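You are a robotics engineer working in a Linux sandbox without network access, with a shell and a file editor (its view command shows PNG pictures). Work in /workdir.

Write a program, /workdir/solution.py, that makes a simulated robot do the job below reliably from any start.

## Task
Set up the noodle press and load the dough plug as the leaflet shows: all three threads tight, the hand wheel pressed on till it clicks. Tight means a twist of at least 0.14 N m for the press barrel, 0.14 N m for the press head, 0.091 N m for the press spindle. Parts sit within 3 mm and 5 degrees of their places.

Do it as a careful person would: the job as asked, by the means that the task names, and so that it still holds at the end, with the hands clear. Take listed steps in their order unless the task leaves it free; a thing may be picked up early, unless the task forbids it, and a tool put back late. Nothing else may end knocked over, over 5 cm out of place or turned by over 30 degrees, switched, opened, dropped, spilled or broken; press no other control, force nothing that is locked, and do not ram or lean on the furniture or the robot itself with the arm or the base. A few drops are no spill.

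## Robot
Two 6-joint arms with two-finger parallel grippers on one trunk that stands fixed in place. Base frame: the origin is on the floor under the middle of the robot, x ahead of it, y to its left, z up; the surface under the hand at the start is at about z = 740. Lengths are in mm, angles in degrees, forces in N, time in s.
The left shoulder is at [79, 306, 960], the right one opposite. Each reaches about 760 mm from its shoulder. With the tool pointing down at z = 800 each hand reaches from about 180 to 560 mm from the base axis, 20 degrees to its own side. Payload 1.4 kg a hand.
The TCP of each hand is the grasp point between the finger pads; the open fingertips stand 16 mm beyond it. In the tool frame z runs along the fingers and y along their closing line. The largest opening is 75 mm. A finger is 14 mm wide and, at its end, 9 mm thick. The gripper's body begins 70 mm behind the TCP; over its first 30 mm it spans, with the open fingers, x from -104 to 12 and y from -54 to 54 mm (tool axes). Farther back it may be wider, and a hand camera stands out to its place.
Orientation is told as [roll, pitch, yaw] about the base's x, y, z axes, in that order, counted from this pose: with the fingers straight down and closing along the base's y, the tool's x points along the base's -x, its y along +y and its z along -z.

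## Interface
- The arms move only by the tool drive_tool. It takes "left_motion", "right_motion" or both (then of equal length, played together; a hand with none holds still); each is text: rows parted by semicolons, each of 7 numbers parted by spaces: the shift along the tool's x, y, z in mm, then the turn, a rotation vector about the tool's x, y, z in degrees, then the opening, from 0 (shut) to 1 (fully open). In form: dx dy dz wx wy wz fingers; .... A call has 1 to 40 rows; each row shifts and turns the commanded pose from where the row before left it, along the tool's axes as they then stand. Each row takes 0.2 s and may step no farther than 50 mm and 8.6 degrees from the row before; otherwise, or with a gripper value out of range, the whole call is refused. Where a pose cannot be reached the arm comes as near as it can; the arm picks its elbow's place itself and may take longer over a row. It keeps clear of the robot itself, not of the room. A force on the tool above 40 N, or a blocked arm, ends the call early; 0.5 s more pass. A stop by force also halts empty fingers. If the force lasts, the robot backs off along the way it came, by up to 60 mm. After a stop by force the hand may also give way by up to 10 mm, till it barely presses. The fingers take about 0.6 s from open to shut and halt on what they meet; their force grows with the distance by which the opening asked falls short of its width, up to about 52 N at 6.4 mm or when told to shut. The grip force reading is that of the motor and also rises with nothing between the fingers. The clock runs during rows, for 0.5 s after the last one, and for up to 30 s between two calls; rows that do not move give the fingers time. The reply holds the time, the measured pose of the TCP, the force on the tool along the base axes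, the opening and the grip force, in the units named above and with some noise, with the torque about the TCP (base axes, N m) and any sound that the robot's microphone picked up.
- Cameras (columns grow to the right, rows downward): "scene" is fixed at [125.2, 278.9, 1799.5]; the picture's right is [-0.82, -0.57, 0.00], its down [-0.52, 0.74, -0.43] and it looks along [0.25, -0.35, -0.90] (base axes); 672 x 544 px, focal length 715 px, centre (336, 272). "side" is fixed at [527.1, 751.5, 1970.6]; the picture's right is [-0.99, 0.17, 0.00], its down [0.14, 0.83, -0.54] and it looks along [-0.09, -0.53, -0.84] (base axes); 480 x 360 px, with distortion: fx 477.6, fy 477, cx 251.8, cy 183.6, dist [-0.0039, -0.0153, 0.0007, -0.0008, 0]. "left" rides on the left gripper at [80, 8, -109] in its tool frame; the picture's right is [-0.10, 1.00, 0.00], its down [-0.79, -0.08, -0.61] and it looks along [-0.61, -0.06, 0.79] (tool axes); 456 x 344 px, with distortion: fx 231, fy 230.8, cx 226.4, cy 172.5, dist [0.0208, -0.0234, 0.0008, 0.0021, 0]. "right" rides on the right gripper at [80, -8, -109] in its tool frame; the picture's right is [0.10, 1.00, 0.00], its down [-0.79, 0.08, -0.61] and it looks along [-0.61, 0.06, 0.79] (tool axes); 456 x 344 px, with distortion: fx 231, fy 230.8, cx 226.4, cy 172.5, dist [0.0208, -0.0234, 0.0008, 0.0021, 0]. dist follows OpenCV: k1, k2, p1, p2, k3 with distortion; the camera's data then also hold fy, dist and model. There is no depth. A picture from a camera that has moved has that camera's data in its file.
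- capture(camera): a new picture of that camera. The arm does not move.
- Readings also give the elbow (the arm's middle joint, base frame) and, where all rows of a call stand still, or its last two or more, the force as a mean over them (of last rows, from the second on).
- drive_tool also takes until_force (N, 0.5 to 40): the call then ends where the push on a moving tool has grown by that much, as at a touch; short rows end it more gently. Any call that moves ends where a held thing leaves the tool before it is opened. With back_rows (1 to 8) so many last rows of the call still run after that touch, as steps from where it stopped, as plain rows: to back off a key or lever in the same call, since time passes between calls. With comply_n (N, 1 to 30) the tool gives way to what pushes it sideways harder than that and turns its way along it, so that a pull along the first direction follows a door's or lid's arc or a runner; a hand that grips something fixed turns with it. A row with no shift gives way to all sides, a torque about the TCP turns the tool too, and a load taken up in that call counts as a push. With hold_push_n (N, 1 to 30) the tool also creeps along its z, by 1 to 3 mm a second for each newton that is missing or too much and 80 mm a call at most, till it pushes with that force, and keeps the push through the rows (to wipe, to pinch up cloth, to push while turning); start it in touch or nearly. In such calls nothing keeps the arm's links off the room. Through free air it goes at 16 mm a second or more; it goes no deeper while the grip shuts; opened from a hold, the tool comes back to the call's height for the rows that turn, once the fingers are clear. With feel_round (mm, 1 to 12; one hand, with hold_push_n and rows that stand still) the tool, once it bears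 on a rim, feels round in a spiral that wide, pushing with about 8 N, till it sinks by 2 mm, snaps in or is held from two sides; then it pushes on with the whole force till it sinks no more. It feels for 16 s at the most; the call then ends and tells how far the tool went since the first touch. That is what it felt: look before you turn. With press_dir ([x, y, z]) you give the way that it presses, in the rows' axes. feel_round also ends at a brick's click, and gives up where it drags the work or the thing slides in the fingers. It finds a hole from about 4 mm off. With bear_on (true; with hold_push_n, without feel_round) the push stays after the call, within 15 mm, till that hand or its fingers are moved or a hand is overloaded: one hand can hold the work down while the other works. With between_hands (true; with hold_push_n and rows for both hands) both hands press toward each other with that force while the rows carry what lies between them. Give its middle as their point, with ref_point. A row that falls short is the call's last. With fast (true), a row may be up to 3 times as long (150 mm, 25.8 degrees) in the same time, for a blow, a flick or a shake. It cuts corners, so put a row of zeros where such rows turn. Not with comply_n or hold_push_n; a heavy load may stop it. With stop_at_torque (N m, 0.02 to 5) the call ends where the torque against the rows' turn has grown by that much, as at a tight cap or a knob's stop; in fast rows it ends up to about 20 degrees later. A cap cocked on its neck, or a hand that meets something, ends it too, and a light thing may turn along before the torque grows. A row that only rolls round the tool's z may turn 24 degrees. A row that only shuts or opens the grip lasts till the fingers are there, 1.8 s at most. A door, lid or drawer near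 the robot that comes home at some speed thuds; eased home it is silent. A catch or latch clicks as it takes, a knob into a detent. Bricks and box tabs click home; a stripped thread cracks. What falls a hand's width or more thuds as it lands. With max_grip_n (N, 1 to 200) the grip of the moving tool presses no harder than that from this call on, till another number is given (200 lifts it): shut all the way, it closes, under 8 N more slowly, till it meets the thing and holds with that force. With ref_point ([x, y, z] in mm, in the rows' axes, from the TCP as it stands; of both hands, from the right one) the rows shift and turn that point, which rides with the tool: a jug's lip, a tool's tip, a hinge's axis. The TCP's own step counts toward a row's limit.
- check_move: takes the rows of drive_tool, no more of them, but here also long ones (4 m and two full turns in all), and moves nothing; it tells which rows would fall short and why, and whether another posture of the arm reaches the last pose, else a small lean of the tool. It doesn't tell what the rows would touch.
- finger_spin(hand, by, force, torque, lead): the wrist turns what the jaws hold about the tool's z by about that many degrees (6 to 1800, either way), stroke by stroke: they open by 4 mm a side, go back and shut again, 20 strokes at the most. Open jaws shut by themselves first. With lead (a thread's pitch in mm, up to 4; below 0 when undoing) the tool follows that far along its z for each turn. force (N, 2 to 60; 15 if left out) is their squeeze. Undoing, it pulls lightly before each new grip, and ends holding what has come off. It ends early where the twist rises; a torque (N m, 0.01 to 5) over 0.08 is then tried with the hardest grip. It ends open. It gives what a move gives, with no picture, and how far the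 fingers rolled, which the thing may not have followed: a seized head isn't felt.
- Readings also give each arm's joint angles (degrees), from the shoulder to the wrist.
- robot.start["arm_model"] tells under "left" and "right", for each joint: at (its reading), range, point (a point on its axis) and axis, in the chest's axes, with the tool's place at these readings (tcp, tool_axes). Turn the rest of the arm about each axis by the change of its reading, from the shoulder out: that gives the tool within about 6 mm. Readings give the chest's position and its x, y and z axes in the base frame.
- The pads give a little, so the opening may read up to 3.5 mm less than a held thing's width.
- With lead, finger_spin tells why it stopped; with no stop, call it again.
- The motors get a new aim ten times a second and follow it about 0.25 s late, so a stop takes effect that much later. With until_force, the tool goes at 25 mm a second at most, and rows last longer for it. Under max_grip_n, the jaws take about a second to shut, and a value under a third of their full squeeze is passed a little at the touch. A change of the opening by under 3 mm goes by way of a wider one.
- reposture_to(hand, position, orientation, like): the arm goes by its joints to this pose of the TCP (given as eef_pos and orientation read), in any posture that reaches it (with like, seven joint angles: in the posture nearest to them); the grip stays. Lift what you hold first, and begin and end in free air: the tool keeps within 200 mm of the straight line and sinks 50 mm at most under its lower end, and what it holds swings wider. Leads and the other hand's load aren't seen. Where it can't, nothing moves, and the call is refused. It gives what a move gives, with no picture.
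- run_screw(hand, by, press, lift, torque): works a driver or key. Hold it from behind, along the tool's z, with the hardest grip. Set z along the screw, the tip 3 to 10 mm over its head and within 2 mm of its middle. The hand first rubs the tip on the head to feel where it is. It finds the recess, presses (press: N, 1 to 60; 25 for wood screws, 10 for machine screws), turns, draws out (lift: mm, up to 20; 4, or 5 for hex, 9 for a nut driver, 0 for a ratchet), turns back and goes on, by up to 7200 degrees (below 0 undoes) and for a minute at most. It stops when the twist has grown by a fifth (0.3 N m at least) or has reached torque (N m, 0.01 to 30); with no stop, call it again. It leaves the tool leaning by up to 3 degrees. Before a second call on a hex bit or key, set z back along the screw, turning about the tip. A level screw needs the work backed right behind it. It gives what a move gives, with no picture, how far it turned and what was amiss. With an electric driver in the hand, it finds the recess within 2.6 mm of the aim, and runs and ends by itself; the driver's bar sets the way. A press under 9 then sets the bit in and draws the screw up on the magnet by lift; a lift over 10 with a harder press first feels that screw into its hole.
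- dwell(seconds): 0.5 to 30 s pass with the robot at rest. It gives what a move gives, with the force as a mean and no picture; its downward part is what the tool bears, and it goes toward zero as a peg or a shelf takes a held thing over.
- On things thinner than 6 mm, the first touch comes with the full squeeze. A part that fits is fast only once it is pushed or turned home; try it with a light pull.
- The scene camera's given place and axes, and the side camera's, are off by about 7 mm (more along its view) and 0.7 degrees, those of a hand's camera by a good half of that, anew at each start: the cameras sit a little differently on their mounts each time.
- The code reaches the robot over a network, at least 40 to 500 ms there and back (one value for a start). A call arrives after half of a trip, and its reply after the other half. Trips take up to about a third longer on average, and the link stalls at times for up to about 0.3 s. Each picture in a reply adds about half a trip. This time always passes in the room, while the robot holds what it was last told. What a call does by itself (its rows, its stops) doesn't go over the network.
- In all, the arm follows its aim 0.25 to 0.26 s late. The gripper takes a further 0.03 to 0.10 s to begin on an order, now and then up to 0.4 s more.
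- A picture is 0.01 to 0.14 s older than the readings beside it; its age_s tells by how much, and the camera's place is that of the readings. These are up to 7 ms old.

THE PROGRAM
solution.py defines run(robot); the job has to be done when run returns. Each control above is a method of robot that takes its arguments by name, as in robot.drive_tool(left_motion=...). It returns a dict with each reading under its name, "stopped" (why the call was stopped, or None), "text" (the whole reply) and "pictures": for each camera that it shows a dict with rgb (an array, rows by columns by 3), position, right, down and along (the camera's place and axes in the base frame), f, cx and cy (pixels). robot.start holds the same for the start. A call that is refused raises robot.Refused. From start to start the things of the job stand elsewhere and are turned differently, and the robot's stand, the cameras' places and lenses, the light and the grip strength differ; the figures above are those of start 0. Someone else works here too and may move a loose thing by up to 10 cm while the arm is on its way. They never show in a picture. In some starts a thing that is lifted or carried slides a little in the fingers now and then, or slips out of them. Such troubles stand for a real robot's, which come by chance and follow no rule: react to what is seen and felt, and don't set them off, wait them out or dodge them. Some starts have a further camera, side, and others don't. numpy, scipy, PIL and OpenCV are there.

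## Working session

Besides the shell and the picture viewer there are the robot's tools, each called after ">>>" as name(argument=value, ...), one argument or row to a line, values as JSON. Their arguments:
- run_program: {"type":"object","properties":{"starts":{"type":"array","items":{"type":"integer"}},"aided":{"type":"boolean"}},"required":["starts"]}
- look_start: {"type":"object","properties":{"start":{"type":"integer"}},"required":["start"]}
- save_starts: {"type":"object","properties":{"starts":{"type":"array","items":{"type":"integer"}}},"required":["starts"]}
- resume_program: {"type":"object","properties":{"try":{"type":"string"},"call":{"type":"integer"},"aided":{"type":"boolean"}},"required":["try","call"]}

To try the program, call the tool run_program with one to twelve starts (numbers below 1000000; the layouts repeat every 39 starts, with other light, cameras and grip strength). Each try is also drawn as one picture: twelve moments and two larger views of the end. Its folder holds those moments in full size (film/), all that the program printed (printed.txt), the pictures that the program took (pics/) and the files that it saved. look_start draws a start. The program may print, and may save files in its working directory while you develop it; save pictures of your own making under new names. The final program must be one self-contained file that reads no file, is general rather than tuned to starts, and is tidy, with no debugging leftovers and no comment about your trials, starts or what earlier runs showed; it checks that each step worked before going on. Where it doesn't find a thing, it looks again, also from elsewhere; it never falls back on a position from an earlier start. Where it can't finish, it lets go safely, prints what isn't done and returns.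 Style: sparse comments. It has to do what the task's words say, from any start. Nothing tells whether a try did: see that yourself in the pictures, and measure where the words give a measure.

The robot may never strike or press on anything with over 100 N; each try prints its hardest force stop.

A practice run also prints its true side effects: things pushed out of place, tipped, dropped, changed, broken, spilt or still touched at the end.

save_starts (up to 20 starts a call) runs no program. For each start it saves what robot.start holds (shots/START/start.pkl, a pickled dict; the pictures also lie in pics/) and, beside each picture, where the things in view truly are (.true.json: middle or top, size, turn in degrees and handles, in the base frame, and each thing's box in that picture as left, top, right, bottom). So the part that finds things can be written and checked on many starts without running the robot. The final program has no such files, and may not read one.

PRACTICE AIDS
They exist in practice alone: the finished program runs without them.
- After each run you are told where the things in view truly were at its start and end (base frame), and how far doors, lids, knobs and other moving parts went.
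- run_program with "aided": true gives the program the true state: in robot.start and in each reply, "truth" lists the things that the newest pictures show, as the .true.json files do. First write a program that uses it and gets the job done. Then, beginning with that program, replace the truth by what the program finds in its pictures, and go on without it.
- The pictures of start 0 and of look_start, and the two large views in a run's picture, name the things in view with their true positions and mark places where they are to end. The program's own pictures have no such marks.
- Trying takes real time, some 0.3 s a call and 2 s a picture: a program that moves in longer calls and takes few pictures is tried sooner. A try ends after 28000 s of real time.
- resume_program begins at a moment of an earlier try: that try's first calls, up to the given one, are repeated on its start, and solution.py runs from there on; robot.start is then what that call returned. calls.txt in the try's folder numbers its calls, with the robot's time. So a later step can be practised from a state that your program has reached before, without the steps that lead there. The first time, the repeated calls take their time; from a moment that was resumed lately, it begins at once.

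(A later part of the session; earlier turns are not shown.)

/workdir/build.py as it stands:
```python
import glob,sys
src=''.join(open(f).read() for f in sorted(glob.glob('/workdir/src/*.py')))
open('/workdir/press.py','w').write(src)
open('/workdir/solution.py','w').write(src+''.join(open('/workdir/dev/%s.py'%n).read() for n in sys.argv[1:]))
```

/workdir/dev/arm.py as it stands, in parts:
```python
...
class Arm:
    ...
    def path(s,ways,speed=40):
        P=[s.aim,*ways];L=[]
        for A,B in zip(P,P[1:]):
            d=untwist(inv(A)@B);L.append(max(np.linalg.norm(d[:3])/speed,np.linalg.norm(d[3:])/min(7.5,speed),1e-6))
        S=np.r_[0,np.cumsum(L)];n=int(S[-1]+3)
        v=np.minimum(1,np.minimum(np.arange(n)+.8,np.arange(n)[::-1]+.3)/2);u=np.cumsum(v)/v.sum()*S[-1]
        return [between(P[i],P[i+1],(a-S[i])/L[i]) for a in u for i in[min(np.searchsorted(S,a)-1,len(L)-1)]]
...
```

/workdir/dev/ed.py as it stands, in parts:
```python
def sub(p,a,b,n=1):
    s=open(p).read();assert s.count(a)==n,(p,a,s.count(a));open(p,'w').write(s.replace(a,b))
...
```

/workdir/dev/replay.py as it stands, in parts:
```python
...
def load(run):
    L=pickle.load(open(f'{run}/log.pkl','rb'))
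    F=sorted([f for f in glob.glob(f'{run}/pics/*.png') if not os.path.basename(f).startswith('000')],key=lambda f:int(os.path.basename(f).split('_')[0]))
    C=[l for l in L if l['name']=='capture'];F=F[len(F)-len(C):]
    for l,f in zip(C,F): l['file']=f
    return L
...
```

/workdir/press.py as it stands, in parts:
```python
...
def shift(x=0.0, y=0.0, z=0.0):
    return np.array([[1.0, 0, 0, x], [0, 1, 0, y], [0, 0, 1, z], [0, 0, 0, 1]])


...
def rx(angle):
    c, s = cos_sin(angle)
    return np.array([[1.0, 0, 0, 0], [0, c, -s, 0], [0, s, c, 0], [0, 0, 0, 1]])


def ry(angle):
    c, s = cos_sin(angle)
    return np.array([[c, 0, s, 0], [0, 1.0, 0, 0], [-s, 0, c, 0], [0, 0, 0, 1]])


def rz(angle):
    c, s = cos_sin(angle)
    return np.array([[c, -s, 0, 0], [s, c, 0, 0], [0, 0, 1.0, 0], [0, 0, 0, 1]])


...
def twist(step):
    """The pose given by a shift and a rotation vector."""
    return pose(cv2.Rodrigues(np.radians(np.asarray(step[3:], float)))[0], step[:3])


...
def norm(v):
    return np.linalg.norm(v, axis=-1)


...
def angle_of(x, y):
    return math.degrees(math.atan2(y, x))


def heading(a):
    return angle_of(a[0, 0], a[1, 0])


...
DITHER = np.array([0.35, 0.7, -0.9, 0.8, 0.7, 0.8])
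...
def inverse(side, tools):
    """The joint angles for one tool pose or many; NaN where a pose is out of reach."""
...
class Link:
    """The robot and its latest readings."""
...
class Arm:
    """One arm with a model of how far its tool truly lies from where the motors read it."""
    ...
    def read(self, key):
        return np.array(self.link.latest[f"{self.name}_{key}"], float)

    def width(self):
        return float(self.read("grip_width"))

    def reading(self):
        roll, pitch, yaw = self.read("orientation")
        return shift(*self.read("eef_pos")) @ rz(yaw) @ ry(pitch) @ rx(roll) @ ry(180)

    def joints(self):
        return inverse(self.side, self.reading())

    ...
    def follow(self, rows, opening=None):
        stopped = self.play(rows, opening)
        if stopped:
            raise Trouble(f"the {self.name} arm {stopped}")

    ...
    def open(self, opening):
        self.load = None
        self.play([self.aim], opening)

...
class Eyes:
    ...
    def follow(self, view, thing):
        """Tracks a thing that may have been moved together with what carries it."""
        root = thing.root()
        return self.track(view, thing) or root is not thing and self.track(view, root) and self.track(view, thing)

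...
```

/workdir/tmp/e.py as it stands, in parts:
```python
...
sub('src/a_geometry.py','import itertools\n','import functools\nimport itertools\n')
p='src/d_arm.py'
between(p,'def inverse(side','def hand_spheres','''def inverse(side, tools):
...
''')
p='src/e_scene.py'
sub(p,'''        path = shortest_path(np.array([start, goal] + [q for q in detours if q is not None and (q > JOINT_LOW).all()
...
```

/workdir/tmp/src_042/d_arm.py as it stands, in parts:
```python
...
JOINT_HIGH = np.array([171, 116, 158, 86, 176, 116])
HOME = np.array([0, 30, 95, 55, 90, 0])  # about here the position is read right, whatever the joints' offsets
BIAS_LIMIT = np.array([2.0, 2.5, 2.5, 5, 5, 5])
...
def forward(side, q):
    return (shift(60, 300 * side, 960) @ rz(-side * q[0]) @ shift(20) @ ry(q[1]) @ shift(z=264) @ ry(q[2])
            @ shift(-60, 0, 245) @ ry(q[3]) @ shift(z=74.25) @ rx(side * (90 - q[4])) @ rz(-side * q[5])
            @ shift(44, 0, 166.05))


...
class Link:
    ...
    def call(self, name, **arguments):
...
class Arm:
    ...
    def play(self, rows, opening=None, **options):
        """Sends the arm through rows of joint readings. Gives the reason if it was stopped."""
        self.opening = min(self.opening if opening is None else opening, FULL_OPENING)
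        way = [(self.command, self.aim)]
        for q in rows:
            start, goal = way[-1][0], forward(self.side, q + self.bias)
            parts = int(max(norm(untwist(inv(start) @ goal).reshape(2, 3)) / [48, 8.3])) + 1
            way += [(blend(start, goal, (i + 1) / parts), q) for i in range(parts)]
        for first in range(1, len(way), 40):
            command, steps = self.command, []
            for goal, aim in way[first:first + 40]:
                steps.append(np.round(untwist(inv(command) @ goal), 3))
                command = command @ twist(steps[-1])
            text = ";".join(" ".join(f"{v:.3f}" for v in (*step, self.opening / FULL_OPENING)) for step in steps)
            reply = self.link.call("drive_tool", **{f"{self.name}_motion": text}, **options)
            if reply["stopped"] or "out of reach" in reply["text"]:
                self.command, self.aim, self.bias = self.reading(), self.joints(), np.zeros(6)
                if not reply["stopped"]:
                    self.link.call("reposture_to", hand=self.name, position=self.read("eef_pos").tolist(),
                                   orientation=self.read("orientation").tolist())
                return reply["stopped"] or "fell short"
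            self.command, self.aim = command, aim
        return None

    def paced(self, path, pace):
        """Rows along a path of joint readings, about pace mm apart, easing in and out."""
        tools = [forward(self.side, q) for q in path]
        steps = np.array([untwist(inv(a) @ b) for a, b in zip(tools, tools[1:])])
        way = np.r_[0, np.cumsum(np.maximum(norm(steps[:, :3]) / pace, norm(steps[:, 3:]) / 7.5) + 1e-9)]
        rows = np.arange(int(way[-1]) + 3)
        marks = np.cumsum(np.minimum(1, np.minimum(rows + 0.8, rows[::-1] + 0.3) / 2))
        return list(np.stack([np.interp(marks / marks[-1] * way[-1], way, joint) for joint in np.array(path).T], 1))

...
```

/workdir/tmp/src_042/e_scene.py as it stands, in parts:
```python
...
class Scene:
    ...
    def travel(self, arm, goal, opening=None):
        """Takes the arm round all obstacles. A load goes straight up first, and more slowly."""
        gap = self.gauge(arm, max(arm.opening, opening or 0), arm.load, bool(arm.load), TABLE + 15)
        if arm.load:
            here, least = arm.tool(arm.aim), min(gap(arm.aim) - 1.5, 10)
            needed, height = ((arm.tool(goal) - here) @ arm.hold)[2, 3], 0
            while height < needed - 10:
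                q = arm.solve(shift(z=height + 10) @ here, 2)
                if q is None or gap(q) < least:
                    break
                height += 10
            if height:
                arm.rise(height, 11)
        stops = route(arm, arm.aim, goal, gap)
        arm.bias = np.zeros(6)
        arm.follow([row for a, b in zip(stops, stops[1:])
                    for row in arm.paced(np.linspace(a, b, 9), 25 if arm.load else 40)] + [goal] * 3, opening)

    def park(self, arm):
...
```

```bash
cd /workdir; python build.py; cat > tmp/drift.py <<'E'
import sys,glob,pickle;sys.path[:0]=['/workdir']
import press as P,numpy as np
np.set_printoptions(suppress=True,precision=1,linewidth=220)
def rd(r,a):
    roll,pitch,yaw=r[a+'_orientation'];return P.shift(*r[a+'_eef_pos'])@P.rz(yaw)@P.ry(pitch)@P.rx(roll)@P.ry(180)
def series(run):
    L=pickle.load(open(run+'/log.pkl','rb'));C={a:rd(L[0]['r'],a) for a in ('left','right')};out=[]
    for n,l in enumerate(L[1:],1):
        if l['name']=='reposture_to':
            k=l['k'];roll,pitch,yaw=k['orientation'];C[k['hand']]=P.shift(*k['position'])@P.rz(yaw)@P.ry(pitch)@P.rx(roll)@P.ry(180)
        if l['name']!='drive_tool': continue
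        for a,side in (('left',1),('right',-1)):
            m=l['k'].get(a+'_motion')
            if not m: continue
            rows=np.array([[float(x) for x in r.split()] for r in m.split(';')]);qs=[]
            for r in rows: C[a]=C[a]@P.twist(r[:6]);qs.append(P.inverse(side,C[a]))
            if l['r']['stopped']: C[a]=rd(l['r'],a)
            R=rd(l['r'],a)
            out.append((n,a,(R-C[a])[:3,3],P.inverse(side,R)-P.inverse(side,C[a]),np.abs(rows[:,:3]).sum(),l['r']['stopped'],np.nanmax(qs,0),np.nanmin(qs,0),R[:3,3]))
    return out
if __name__=='__main__':
  for run in sorted(sum([glob.glob('runs/%s_start*'%r) for r in sys.argv[1:]],[])):
    S=series(run);s=run[5:]
    for a in ('left','right'):
        X=[x for x in S if x[1]==a and x[4]>120 and not x[5]];E=np.array([x[2] for x in X])
        M=np.array([np.median(E[i:i+5],0) for i in range(len(E)-4)]);i=P.norm(M[:,:2]).argmax()
        s+='   %s max %s at %d'%(a,M[i],X[i+2][0])
    print(s)
E
python tmp/drift.py 038 040 043
```

```text
038_start18   left max [-3.8  1.6 -7.2] at 229   right max [-2.5 -1.8 -1.6] at 547
038_start25   left max [3.9 0.4 0.4] at 673   right max [ 3.1  1.3 -1.4] at 774
038_start35   left max [ 1.6  1.5 -2.8] at 100   right max [-2.8  0.5 -0. ] at 362
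038_start36   left max [-1.4 -0.7  0.6] at 47   right max [-2.8  1.1 -0.1] at 356
038_start37   left max [-1.7  1.2 -1.8] at 148   right max [0.3 1.9 1. ] at 34
038_start38   left max [-0.1  1.2 -1.7] at 145   right max [-2.2  0.5 -1.5] at 192
038_start40   left max [2.3 0.6 0.3] at 193   right max [ 1.6 -1.1 -0.1] at 385
038_start41   left max [-0.9 -2.4 -0.2] at 393   right max [ 1.8 -1.4 -0.6] at 709
038_start43   left max [ 1.3  3.7 -0.3] at 732   right max [2.2 1.6 1.3] at 591
038_start45   left max [-3.1  1.4 -2. ] at 233   right max [1.6 0.8 1.2] at 369
038_start46   left max [ 0.5 -1.4 -1. ] at 168   right max [-3.   0.6 -1.6] at 275
038_start47   left max [-2.1  2.4  0.7] at 210   right max [-2.8  0.4 -0.9] at 158
040_start48   left max [-1.7 -2.6 -3.7] at 225   right max [-1.1 -1.7 -0.9] at 388
040_start49   left max [-1.8  1.9 -0.6] at 113   right max [-4.6 -0.9 -1.2] at 355
040_start50   left max [ 3.3 -0.1 -0.9] at 564   right max [-3.3 -4.6 -0.3] at 550
040_start51   left max [-1.3  0.6  0.2] at 116   right max [-0.2  1.9  1.8] at 64
040_start52   left max [ 1.8 -2.8 -0.8] at 212   right max [-3.7  0.3 -1.8] at 431
040_start53   left max [-0.8 -1.7  0.8] at 51   right max [-2.7  1.9  1.5] at 560
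040_start64   left max [ 0.5  3.2 -0.2] at 622   right max [1.9 4.2 0.4] at 562
040_start76   left max [-1.4 -2.5 -1.5] at 300   right max [-1.7 -1.9  0.2] at 623
040_start82   left max [-0.7 -0.6  0.5] at 63   right max [0.2 1.8 1.4] at 34
040_start84   left max [-1.4  2.3 -2.1] at 115   right max [-0.5 -2.8 -1.6] at 431
043_start207   left max [-1.1  0.9  0. ] at 206   right max [-2.2 -2.  -0.2] at 527
043_start51   left max [-2.1 -0.5 -0.6] at 265   right max [-3.1 -0.4  0.7] at 613
```

```bash
cd /workdir; cat > tmp/drift2.py <<'E'
from drift import *
run,a,n0,n1=sys.argv[1:5];big=float(sys.argv[5]) if len(sys.argv)>5 else 120
for x in series('runs/%s_start%s'%tuple(run.split('_'))):
    if x[1]==a and int(n0)<=x[0]<=int(n1) and (x[4]>big or x[5] or x[6][3]>86 or x[7][2]<30): print(x[0],x[2],x[3],'%.0f'%x[4],'q3max %.1f q2min %.1f'%(x[6][3],x[7][2]),x[8],(x[5] or '')[:30])
E
python tmp/drift2.py 040_50 right 380 600; echo; python tmp/drift2.py 038_18 left 100 290
```

```text
387 [0. 0. 0.] [0. 0. 0. 0. 0. 0.] 43 q3max 52.9 q2min 71.3 [ 504.3 -297.7  817.3] stopped in row 9 (right hand):
394 [-2.6  0.1 -3.9] [-0.1 -0.5  1.8 -1.3 -0.2 -0.5] 137 q3max 72.8 q2min 65.3 [ 501.8 -277.7  874.1] 
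398 [-2.7 -0.1 -1.6] [-0.4 -0.7  1.  -0.5 -0.2 -0.3] 464 q3max 83.2 q2min 52.3 [ 250.8 -393.8 1002.5] 
402 [-0.8  0.3 -0.2] [ 0.1 -0.5  0.7 -0.7  0.1  0.2] 533 q3max 82.2 q2min 100.0 [340.  -67.1 926.2] 
404 [-2.8  0.4  0.6] [ 0.  -0.8  1.3 -0.6 -0.1 -0.2] 574 q3max 59.1 q2min 76.0 [ 491.5 -292.5  821.6] 
415 [-1.6 -0.1 -3.1] [-0.  -0.9  2.3 -1.4 -0.1 -0.1] 156 q3max 82.9 q2min 44.7 [ 497.2 -293.   956. ] 
416 [-2.1 -2.8 -5. ] [-0.2 -1.1  3.1 -1.6 -0.2 -0. ] 368 q3max 84.0 q2min 45.7 [371.5 -44.1 990. ] 
435 [-0.1  1.7  0.5] [ 0.2 -0.5  0.7 -0.7 -0.1  0.3] 693 q3max 73.2 q2min 65.2 [ 414.7 -307.   819.1] 
446 [-2.4 -1.  -5.2] [-0.2 -0.3  1.7 -1.  -0.1 -0.1] 181 q3max 73.8 q2min 76.0 [ 418.9 -307.9  972.3] 
447 [-3.8 -2.1 -1.2] [ 0.1 -1.6  2.9 -1.3  0.   0.1] 313 q3max 83.4 q2min 52.7 [372.4 -42.4 982.6] 
471 [-3.8  2.2 -2.6] [ 0.5 -0.4  1.4 -1.4  0.   0.4] 594 q3max 72.7 q2min 65.2 [ 368.4 -232.5  806.3] 
484 [ -7.9  -2.  -11.7] [-0.1  0.1  2.3 -0.4 -0.1 -0.2] 230 q3max 60.9 q2min 94.9 [ 378.3 -231.9  973.3] 
485 [ -5.3  -5.  -10.5] [-0.1 -0.7  3.4 -1.4  0.2  0.4] 297 q3max 77.4 q2min 64.7 [371.1 -47.  976.4] 
538 [0. 0. 0.] [0. 0. 0. 0. 0. 0.] 5 q3max 70.5 q2min 73.7 [376.1 -37.2 931.4] stopped in row 13 (right hand)
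550 [-2.5 -1.5  0.1] [-0.5 -0.4  0.3  0.   0.2  0.1] 528 q3max 83.2 q2min 80.1 [ 251.  -395.2 1004.2] 

101 [-0.6 -0.9 -3.2] [ 0.2  0.6 -0.5  0.5  0.2 -0.2] 386 q3max 51.2 q2min 59.2 [574.1 214.2 861.2] 
117 [-2.   0.4 -5.5] [-0.   1.1 -1.2  1.3 -0.2  0. ] 248 q3max 46.5 q2min 42.7 [578.1  24.7 878.6] 
137 [-0.2 -1.6 -3.7] [ 0.2  0.5 -0.1 -0.   0.1  0.1] 301 q3max 42.5 q2min 63.0 [593.4 260.  865.8] 
148 [-1.9 -0.5 -4.1] [ 0.2  0.7 -0.4  0.5  0.1  0.1] 343 q3max 50.1 q2min 46.7 [484.4 -32.8 879.2] 
169 [-0.6 -0.7  2.9] [-0.  -0.3 -0.   0.3 -0.4 -0.2] 467 q3max 49.6 q2min 58.0 [605.1 300.7 872.6] 
182 [-0.7  1.7 -5.5] [-0.2  0.9 -0.5  0.6 -0.2 -0.1] 386 q3max 52.8 q2min 40.0 [489.2  81.7 876.9] 
202 [ 1.6 -0.9  2.8] [ 0.2 -0.2 -0.5  0.6  0.1  0.1] 440 q3max 30.7 q2min 93.4 [447.9 352.5 806.2] 
212 [-3.8 -1.  -7.2] [ 0.   0.8  0.3  0.3 -0.1 -0. ] 134 q3max 32.3 q2min 104.3 [459.  351.4 895.4] 
213 [-2.6  1.6 -3.5] [-0.1  0.1  0.4  0.3 -0.2 -0.1] 470 q3max 52.9 q2min 52.9 [515.8  24.5 909.6] 
229 [-0.8 -0.8  4.6] [ 0.2 -0.7  0.1  0.2  0.3  0.4] 376 q3max 43.4 q2min 67.3 [ 352.7 -104.7  812.1] 
241 [ -4.6   4.2 -13. ] [0.1 1.  0.6 0.6 0.1 0. ] 135 q3max 44.0 q2min 66.9 [ 361.4 -114.8  892.3] 
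242 [-5.6  1.6 -8.3] [ 0.2  0.3  0.8  0.5 -0.1 -0.2] 228 q3max 51.6 q2min 53.2 [516.2  24.6 904. ] 
261 [ 0.5 -0.3 -0.3] [ 0.2 -0.1  0.1 -0.2  0.  -0.1] 836 q3max 81.7 q2min 65.5 [ 242.4  393.1 1002.8] 
```

```bash
cd /workdir; cat > dev/probe.py <<'E'

def run(robot):
    np.set_printoptions(suppress=True, precision=1, linewidth=200)
    link = Link(robot); arm = Arm(link, 'right'); arm.opening = 0
    def show(tag): print(tag, arm.reading()[:3, 3], arm.joints(), arm.read('contact_force'), arm.width(), [(t['centre'], t['tilt']) for t in link.latest.get('truth', []) if t['name'] == 'piston'])
    show('start'); print(robot.start['text'][-300:])
    for k in range(2):
        arm.follow([arm.aim + s * DITHER * 2 for s in (1, -1, .8, -.65, .5, -.35, .2, -.1, 0, 0)]); show('shaken')
E
python build.py probe; sed -n '583,590p;398,404p;440,448p' runs/042_start207/calls.txt | tr '\n' ';'
```

```text
398 891.2 s drive_tool;399 895.0 s drive_tool;400 897.0 s drive_tool;401 898.8 s drive_tool;402 900.7 s drive_tool;403 900.9 s capture;404 904.1 s drive_tool;440 992.0 s drive_tool;441 994.9 s drive_tool;442 998.2 s drive_tool;443 1001.9 s drive_tool;444 1004.0 s drive_tool;445 1005.9 s drive_tool;446 1007.9 s drive_tool;447 1008.1 s capture;448 1011.8 s drive_tool;583 1314.9 s drive_tool;584 1315.1 s capture;585 1319.0 s drive_tool;586 1321.0 s drive_tool;587 1322.9 s drive_tool;588 1323.1 s capture;589 1327.1 s drive_tool;590 1329.8 s drive_tool;
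```

>>> resume_program(
  try="042_start207",
  call=587,
  aided=true,
)

```text
start 207: the program ran to its end; ended at 1321 s after 3 calls; force stops 0; side effects: none; picture: runs/046_start207/film.png
truly, at the start (base frame, mm): press foot middle [323.0, -31.0, 756.0], turned -91.0 degrees; noodle dish middle [396.0, 149.0, 754.0], turned 93.0 degrees; press leg middle [509.0, 350.0, 790.0], turned -97.0 degrees; press leg middle [503.0, 300.0, 790.0], turned -97.0 degrees; press leg middle [497.0, 250.0, 790.0], turned -97.0 degrees; press cradle middle [333.0, 302.0, 748.0], turned 32.0 degrees; noodle die middle [277.0, -160.0, 749.0], turned 101.0 degrees; dough plug middle [312.0, -459.0, 760.0], turned 26.0 degrees; piston middle [318.0, -243.0, 755.0], turned 144.0 degrees; press barrel middle [480.0, 10.0, 778.0], turned 7.0 degrees; press head middle [488.0, -143.0, 757.0], turned -133.0 degrees; press spindle middle [516.0, 88.0, 767.0], turned -10.0 degrees; hand wheel middle [499.0, -331.0, 753.0], turned -81.0 degrees; dough saucer middle [379.0, -441.0, 747.0], turned -124.0 degrees; pin rack middle [500.0, 275.0, 753.0], turned -97.0 degrees; leaflet middle [675.0, -29.0, 873.0], turned -87.0 degrees
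truly, at the end (base frame, mm): press foot middle [323.0, -30.0, 756.0], turned -91.0 degrees; noodle dish middle [322.0, -31.0, 768.0], turned 79.0 degrees; press leg middle [290.0, 27.0, 799.0], turned -162.0 degrees; press leg middle [289.0, -87.0, 799.0], turned -173.0 degrees; press leg middle [389.0, -31.0, 799.0], turned -143.0 degrees; press cradle middle [314.0, -16.0, 837.0], turned 30.0 degrees; noodle die middle [323.0, -30.0, 846.0], turned 143.0 degrees; dough plug middle [322.0, -28.0, 875.0], turned 50.0 degrees; piston middle [437.0, -260.0, 755.0], turned 132.0 degrees; press barrel middle [323.0, -30.0, 876.0], turned 6.0 degrees; press head middle [488.0, -143.0, 757.0], turned -133.0 degrees; press spindle middle [516.0, 88.0, 767.0], turned -10.0 degrees; hand wheel middle [499.0, -331.0, 753.0], turned -81.0 degrees; chilli paste pot middle [294.0, 555.0, 753.0], turned -90.0 degrees; pot cap middle [384.0, 555.0, 745.0], turned -90.0 degrees; pin rack middle [500.0, 275.0, 753.0], turned -97.0 degrees
start [314.8 -34.3 992.2] [46.7 28.2 65.8 81.5 90.5 -2. ] [-0.4 -0.6 -1.3] 0.0 [([437.0, -260.0, 755.0], 0)]
rip_width: 0.0
right_grasp_force: 12.7
right_joint angles: [46.7, 28.1, 0.0, 66.0, 81.4, 90.6, -2.0]
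right_elbow: [161.5, -196.7, 1193.8]
right joints allow a turn about the tool's z of: [120.0, -120.0]
chest position: [0.1, 0.0, 960.1]
chest axes: [[1.0, 0.0, 0.0], [0.0, 1.0, 0.0], [0.0, 0.0, 1.0]]
shaken [314.6 -34.4 995.5] [46.7 28.  65.4 81.9 90.4 -2.1] [ 0.5  1.  -0.8] 0.0 [([437.0, -260.0, 755.0], 0)]
shaken [314.3 -34.1 995.4] [46.7 27.8 65.7 81.6 90.4 -2. ] [0.6 0.1 0.3] 0.0 [([437.0, -260.0, 755.0], 0)]
```

```bash
cd /workdir; python - <<'E'
import sys;sys.path.insert(0,'dev')
from ed import *
sub('src/d_arm.py','HOME = np','JOINT_STOPS = np.array([[-147.5, -87.5, 15, -87.5, 2.5, -117.5], [172.5, 117.5, 174.5, 87.5, 177.5, 117.5]])\nHOME = np')
sub('src/d_arm.py','forward(self.side, q + self.bias)\n','forward(self.side, np.clip(q + self.bias, *JOINT_STOPS))\n')
sub('src/d_arm.py','''                    self.link.call("reposture_to", hand=self.name, position=self.read("eef_pos").tolist(),
                                   orientation=self.read("orientation").tolist())
''','''                    self.restate()
''')
sub('src/d_arm.py','''    def paced(self''','''    def restate(self):
        """Rows only add up, and the robot may cut them short unsaid, so this tells it the commanded pose outright."""
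        axes = self.command @ ry(180)
        angles = [angle_of(axes[2, 2], axes[2, 1]), angle_of(norm(axes[:2, 0]), -axes[2, 0]), heading(axes)]
        self.link.call("reposture_to", hand=self.name, position=self.command[:3, 3].tolist(), orientation=angles,
                       like=self.read("joint angles").tolist())

    def paced(self''')
sub('src/e_scene.py','''        arm.bias = np.zeros(6)
        arm.follow([row for a, b in zip(stops, stops[1:])
                    for row in arm.paced(np.linspace(a, b, 9), 25 if arm.load else 40)] + [goal] * 3, opening)
''','''        was_astray, arm.bias = (abs(arm.bias) > BIAS_LIMIT - 0.1).any(), np.zeros(6)
        arm.follow([row for a, b in zip(stops, stops[1:])
                    for row in arm.paced(np.linspace(a, b, 9), 25 if arm.load else 40)] + [goal] * 3, opening)
        if was_astray:
            arm.restate()
''')
E
cat > dev/lim.py <<'E'

def run(robot):
    np.set_printoptions(suppress=True, precision=1, linewidth=200)
    link = Link(robot)
    for name, side in (('right', -1), ('left', 1)):
      arm = Arm(link, name)
      for home in (np.array([25., 25, 70, 78, 90, 0]), np.array([-10., 50, 60, 5, 80, 100])):
        def report(tag):
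            e = (arm.reading() - forward(side, home))[:3, 3]
            arm.follow([home + s * DITHER * 2 for s in (1, -1, .8, -.65, .5, -.35, .2, -.1, 0, 0)])
            print(tag, link.latest['t'], e, (arm.reading() - forward(side, home))[:3, 3], arm.joints() - home, arm.width())
        arm.play(arm.paced(np.linspace(arm.aim, home, 9), 30), 20); report('home')
        arm.restate(); report('restated')
        arm.command = arm.command @ shift(7, 5, 3) @ ry(2); arm.follow([home] * 3); report('drifted')
        arm.restate(); report('restated')
      arm.play(arm.paced(np.linspace(arm.aim, [-28, 0, 100, 70, 90, 0], 9), 30))
E
python build.py lim
```

```text
(no output)
```

>>> run_program(
  starts=[207],
  aided=true,
)

```text
start 207: the program ran to its end; ended at 78 s after 35 calls; force stops 0; side effects: none; picture: runs/047_start207/film.png
truly, at the start (base frame, mm): press foot middle [323.0, -31.0, 756.0], turned -91.0 degrees; noodle dish middle [396.0, 149.0, 754.0], turned 93.0 degrees; press leg middle [509.0, 350.0, 790.0], turned -97.0 degrees; press leg middle [503.0, 300.0, 790.0], turned -97.0 degrees; press leg middle [497.0, 250.0, 790.0], turned -97.0 degrees; press cradle middle [333.0, 302.0, 748.0], turned 32.0 degrees; noodle die middle [277.0, -160.0, 749.0], turned 101.0 degrees; dough plug middle [312.0, -459.0, 760.0], turned 26.0 degrees; piston middle [318.0, -243.0, 755.0], turned 144.0 degrees; press barrel middle [480.0, 10.0, 778.0], turned 7.0 degrees; press head middle [488.0, -143.0, 757.0], turned -133.0 degrees; press spindle middle [516.0, 88.0, 767.0], turned -10.0 degrees; hand wheel middle [499.0, -331.0, 753.0], turned -81.0 degrees; dough saucer middle [379.0, -441.0, 747.0], turned -124.0 degrees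; pin rack middle [500.0, 275.0, 753.0], turned -97.0 degrees; leaflet middle [675.0, -29.0, 873.0], turned -87.0 degrees
truly, at the end (base frame, mm): press foot middle [323.0, -31.0, 756.0], turned -91.0 degrees; noodle dish middle [396.0, 149.0, 754.0], turned 93.0 degrees; press leg middle [509.0, 350.0, 790.0], turned -97.0 degrees; press leg middle [503.0, 300.0, 790.0], turned -97.0 degrees; press leg middle [497.0, 250.0, 790.0], turned -97.0 degrees; press cradle middle [333.0, 302.0, 748.0], turned 32.0 degrees; noodle die middle [277.0, -160.0, 749.0], turned 101.0 degrees; dough plug middle [312.0, -459.0, 760.0], turned 26.0 degrees; piston middle [318.0, -243.0, 755.0], turned 144.0 degrees; press barrel middle [480.0, 10.0, 778.0], turned 7.0 degrees; press head middle [488.0, -143.0, 757.0], turned -133.0 degrees; press spindle middle [516.0, 88.0, 767.0], turned -10.0 degrees; hand wheel middle [499.0, -331.0, 753.0], turned -81.0 degrees; dough saucer middle [379.0, -441.0, 747.0], turned -124.0 degrees; chilli paste pot middle [294.0, 555.0, 753.0], turned -90.0 degrees; pot cap middle [384.0, 555.0, 745.0], turned -90.0 degrees
home 4.5 [-0.5  0.3  0.2] [-0.1 -0.4  0.3] [-0.  -0.2  0.2 -0.1  0.1  0.2] 19.8
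restated 8.1 [-0.2 -0.3  0.3] [ 0.4  0.5 -0.4] [ 0.1  0.1 -0.1 -0.   0.2  0.2] 19.8
drifted 12.1 [ 8.7 -1.6  3.2] [ 8.  -1.   3.8] [-0.7 -0.2 -0.7 -1.  -0.2 -0.8] 19.8
restated 15.7 [ 0.2 -0.2  1. ] [ 0.4  0.1 -1. ] [ 0.   0.1  0.2 -0.2  0.1 -0.1] 19.8
home 23.3 [-0.8 -1.2  1.7] [ 0.1  0.5 -1.1] [ 0.1  0.1  0.1 -0.1  0.   0. ] 19.8
restated 26.8 [ 0.1  0.9 -0.8] [-0.2  0.6 -1.2] [ 0.1  0.1 -0.1  0.3  0.  -0.1] 19.8
drifted 30.8 [ -5.6  -4.5 -12.1] [-5.7 -4.4 -6.3] [ 0.1 -1.7  3.9 -1.7  2.2  0.1] 19.8
restated 34.5 [-0.2  0.5  4.8] [-0.7  0.8 -2.2] [ 0.1 -0.1  0.4 -0.   0.1 -0.1] 19.8
home 43.6 [-0.8 -0.9 -0.1] [ 0.1 -0.3 -0.3] [ 0.   0.1 -0.1  0.1  0.   0.1] 20.7
restated 47.2 [ 0.3 -0.1 -0.3] [0.6 0.7 0.9] [-0.1  0.1 -0.3  0.2  0.1 -0.2] 20.7
drifted 51.2 [ 3.6 -6.8  2. ] [ 4.6 -7.7  3.8] [ 0.7  0.  -1.  -0.9  0.1  0.7] 20.7
restated 54.8 [ 0.8 -0.8  0.9] [ 0.4 -0.   0.8] [-0.   0.  -0.2  0.1 -0.  -0.2] 20.7
home 62.3 [-1.6 -1.5  2.7] [-0.1 -0.   1.6] [ 0.  -0.2  0.1 -0.1  0.1 -0.1] 20.7
restated 65.9 [-0.1 -0.2  1.4] [0.5 0.7 0.9] [-0.1  0.2 -0.5  0.4 -0.1  0.2] 20.7
drifted 69.9 [-0.   6.5  1.6] [-1.4  8.   5.1] [-0.3 -0.7 -0.4  1.4  1.8 -0.2] 20.7
restated 73.5 [-0.6  2.   4.1] [ 0.1  0.4 -0.8] [-0.   0.1 -0.2  0.2 -0.   0.1] 20.7
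```

```bash
cd /workdir && python build.py && awk 'length>120' solution.py | wc -l && python -c "import solution; print('ok')" && wc -l solution.py && diff solution.py tmp/solution_042.py; cmp solution.py press.py && echo same
```

```text
0
ok
2141 solution.py
479d478
< JOINT_STOPS = np.array([[-147.5, -87.5, 15, -87.5, 2.5, -117.5], [172.5, 117.5, 174.5, 87.5, 177.5, 117.5]])
656c655
<             start, goal = way[-1][0], forward(self.side, np.clip(q + self.bias, *JOINT_STOPS))
---
>             start, goal = way[-1][0], forward(self.side, q + self.bias)
669c668,669
<                     self.restate()
---
>                     self.link.call("reposture_to", hand=self.name, position=self.read("eef_pos").tolist(),
>                                    orientation=self.read("orientation").tolist())
674,680d673
<     def restate(self):
<         """Rows only add up, and the robot may cut them short unsaid, so this tells it the commanded pose outright."""
<         axes = self.command @ ry(180)
<         angles = [angle_of(axes[2, 2], axes[2, 1]), angle_of(norm(axes[:2, 0]), -axes[2, 0]), heading(axes)]
<         self.link.call("reposture_to", hand=self.name, position=self.command[:3, 3].tolist(), orientation=angles,
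<                        like=self.read("joint angles").tolist())
< 
931c924
<         was_astray, arm.bias = (abs(arm.bias) > BIAS_LIMIT - 0.1).any(), np.zeros(6)
---
>         arm.bias = np.zeros(6)
934,935d926
<         if was_astray:
<             arm.restate()
same
```

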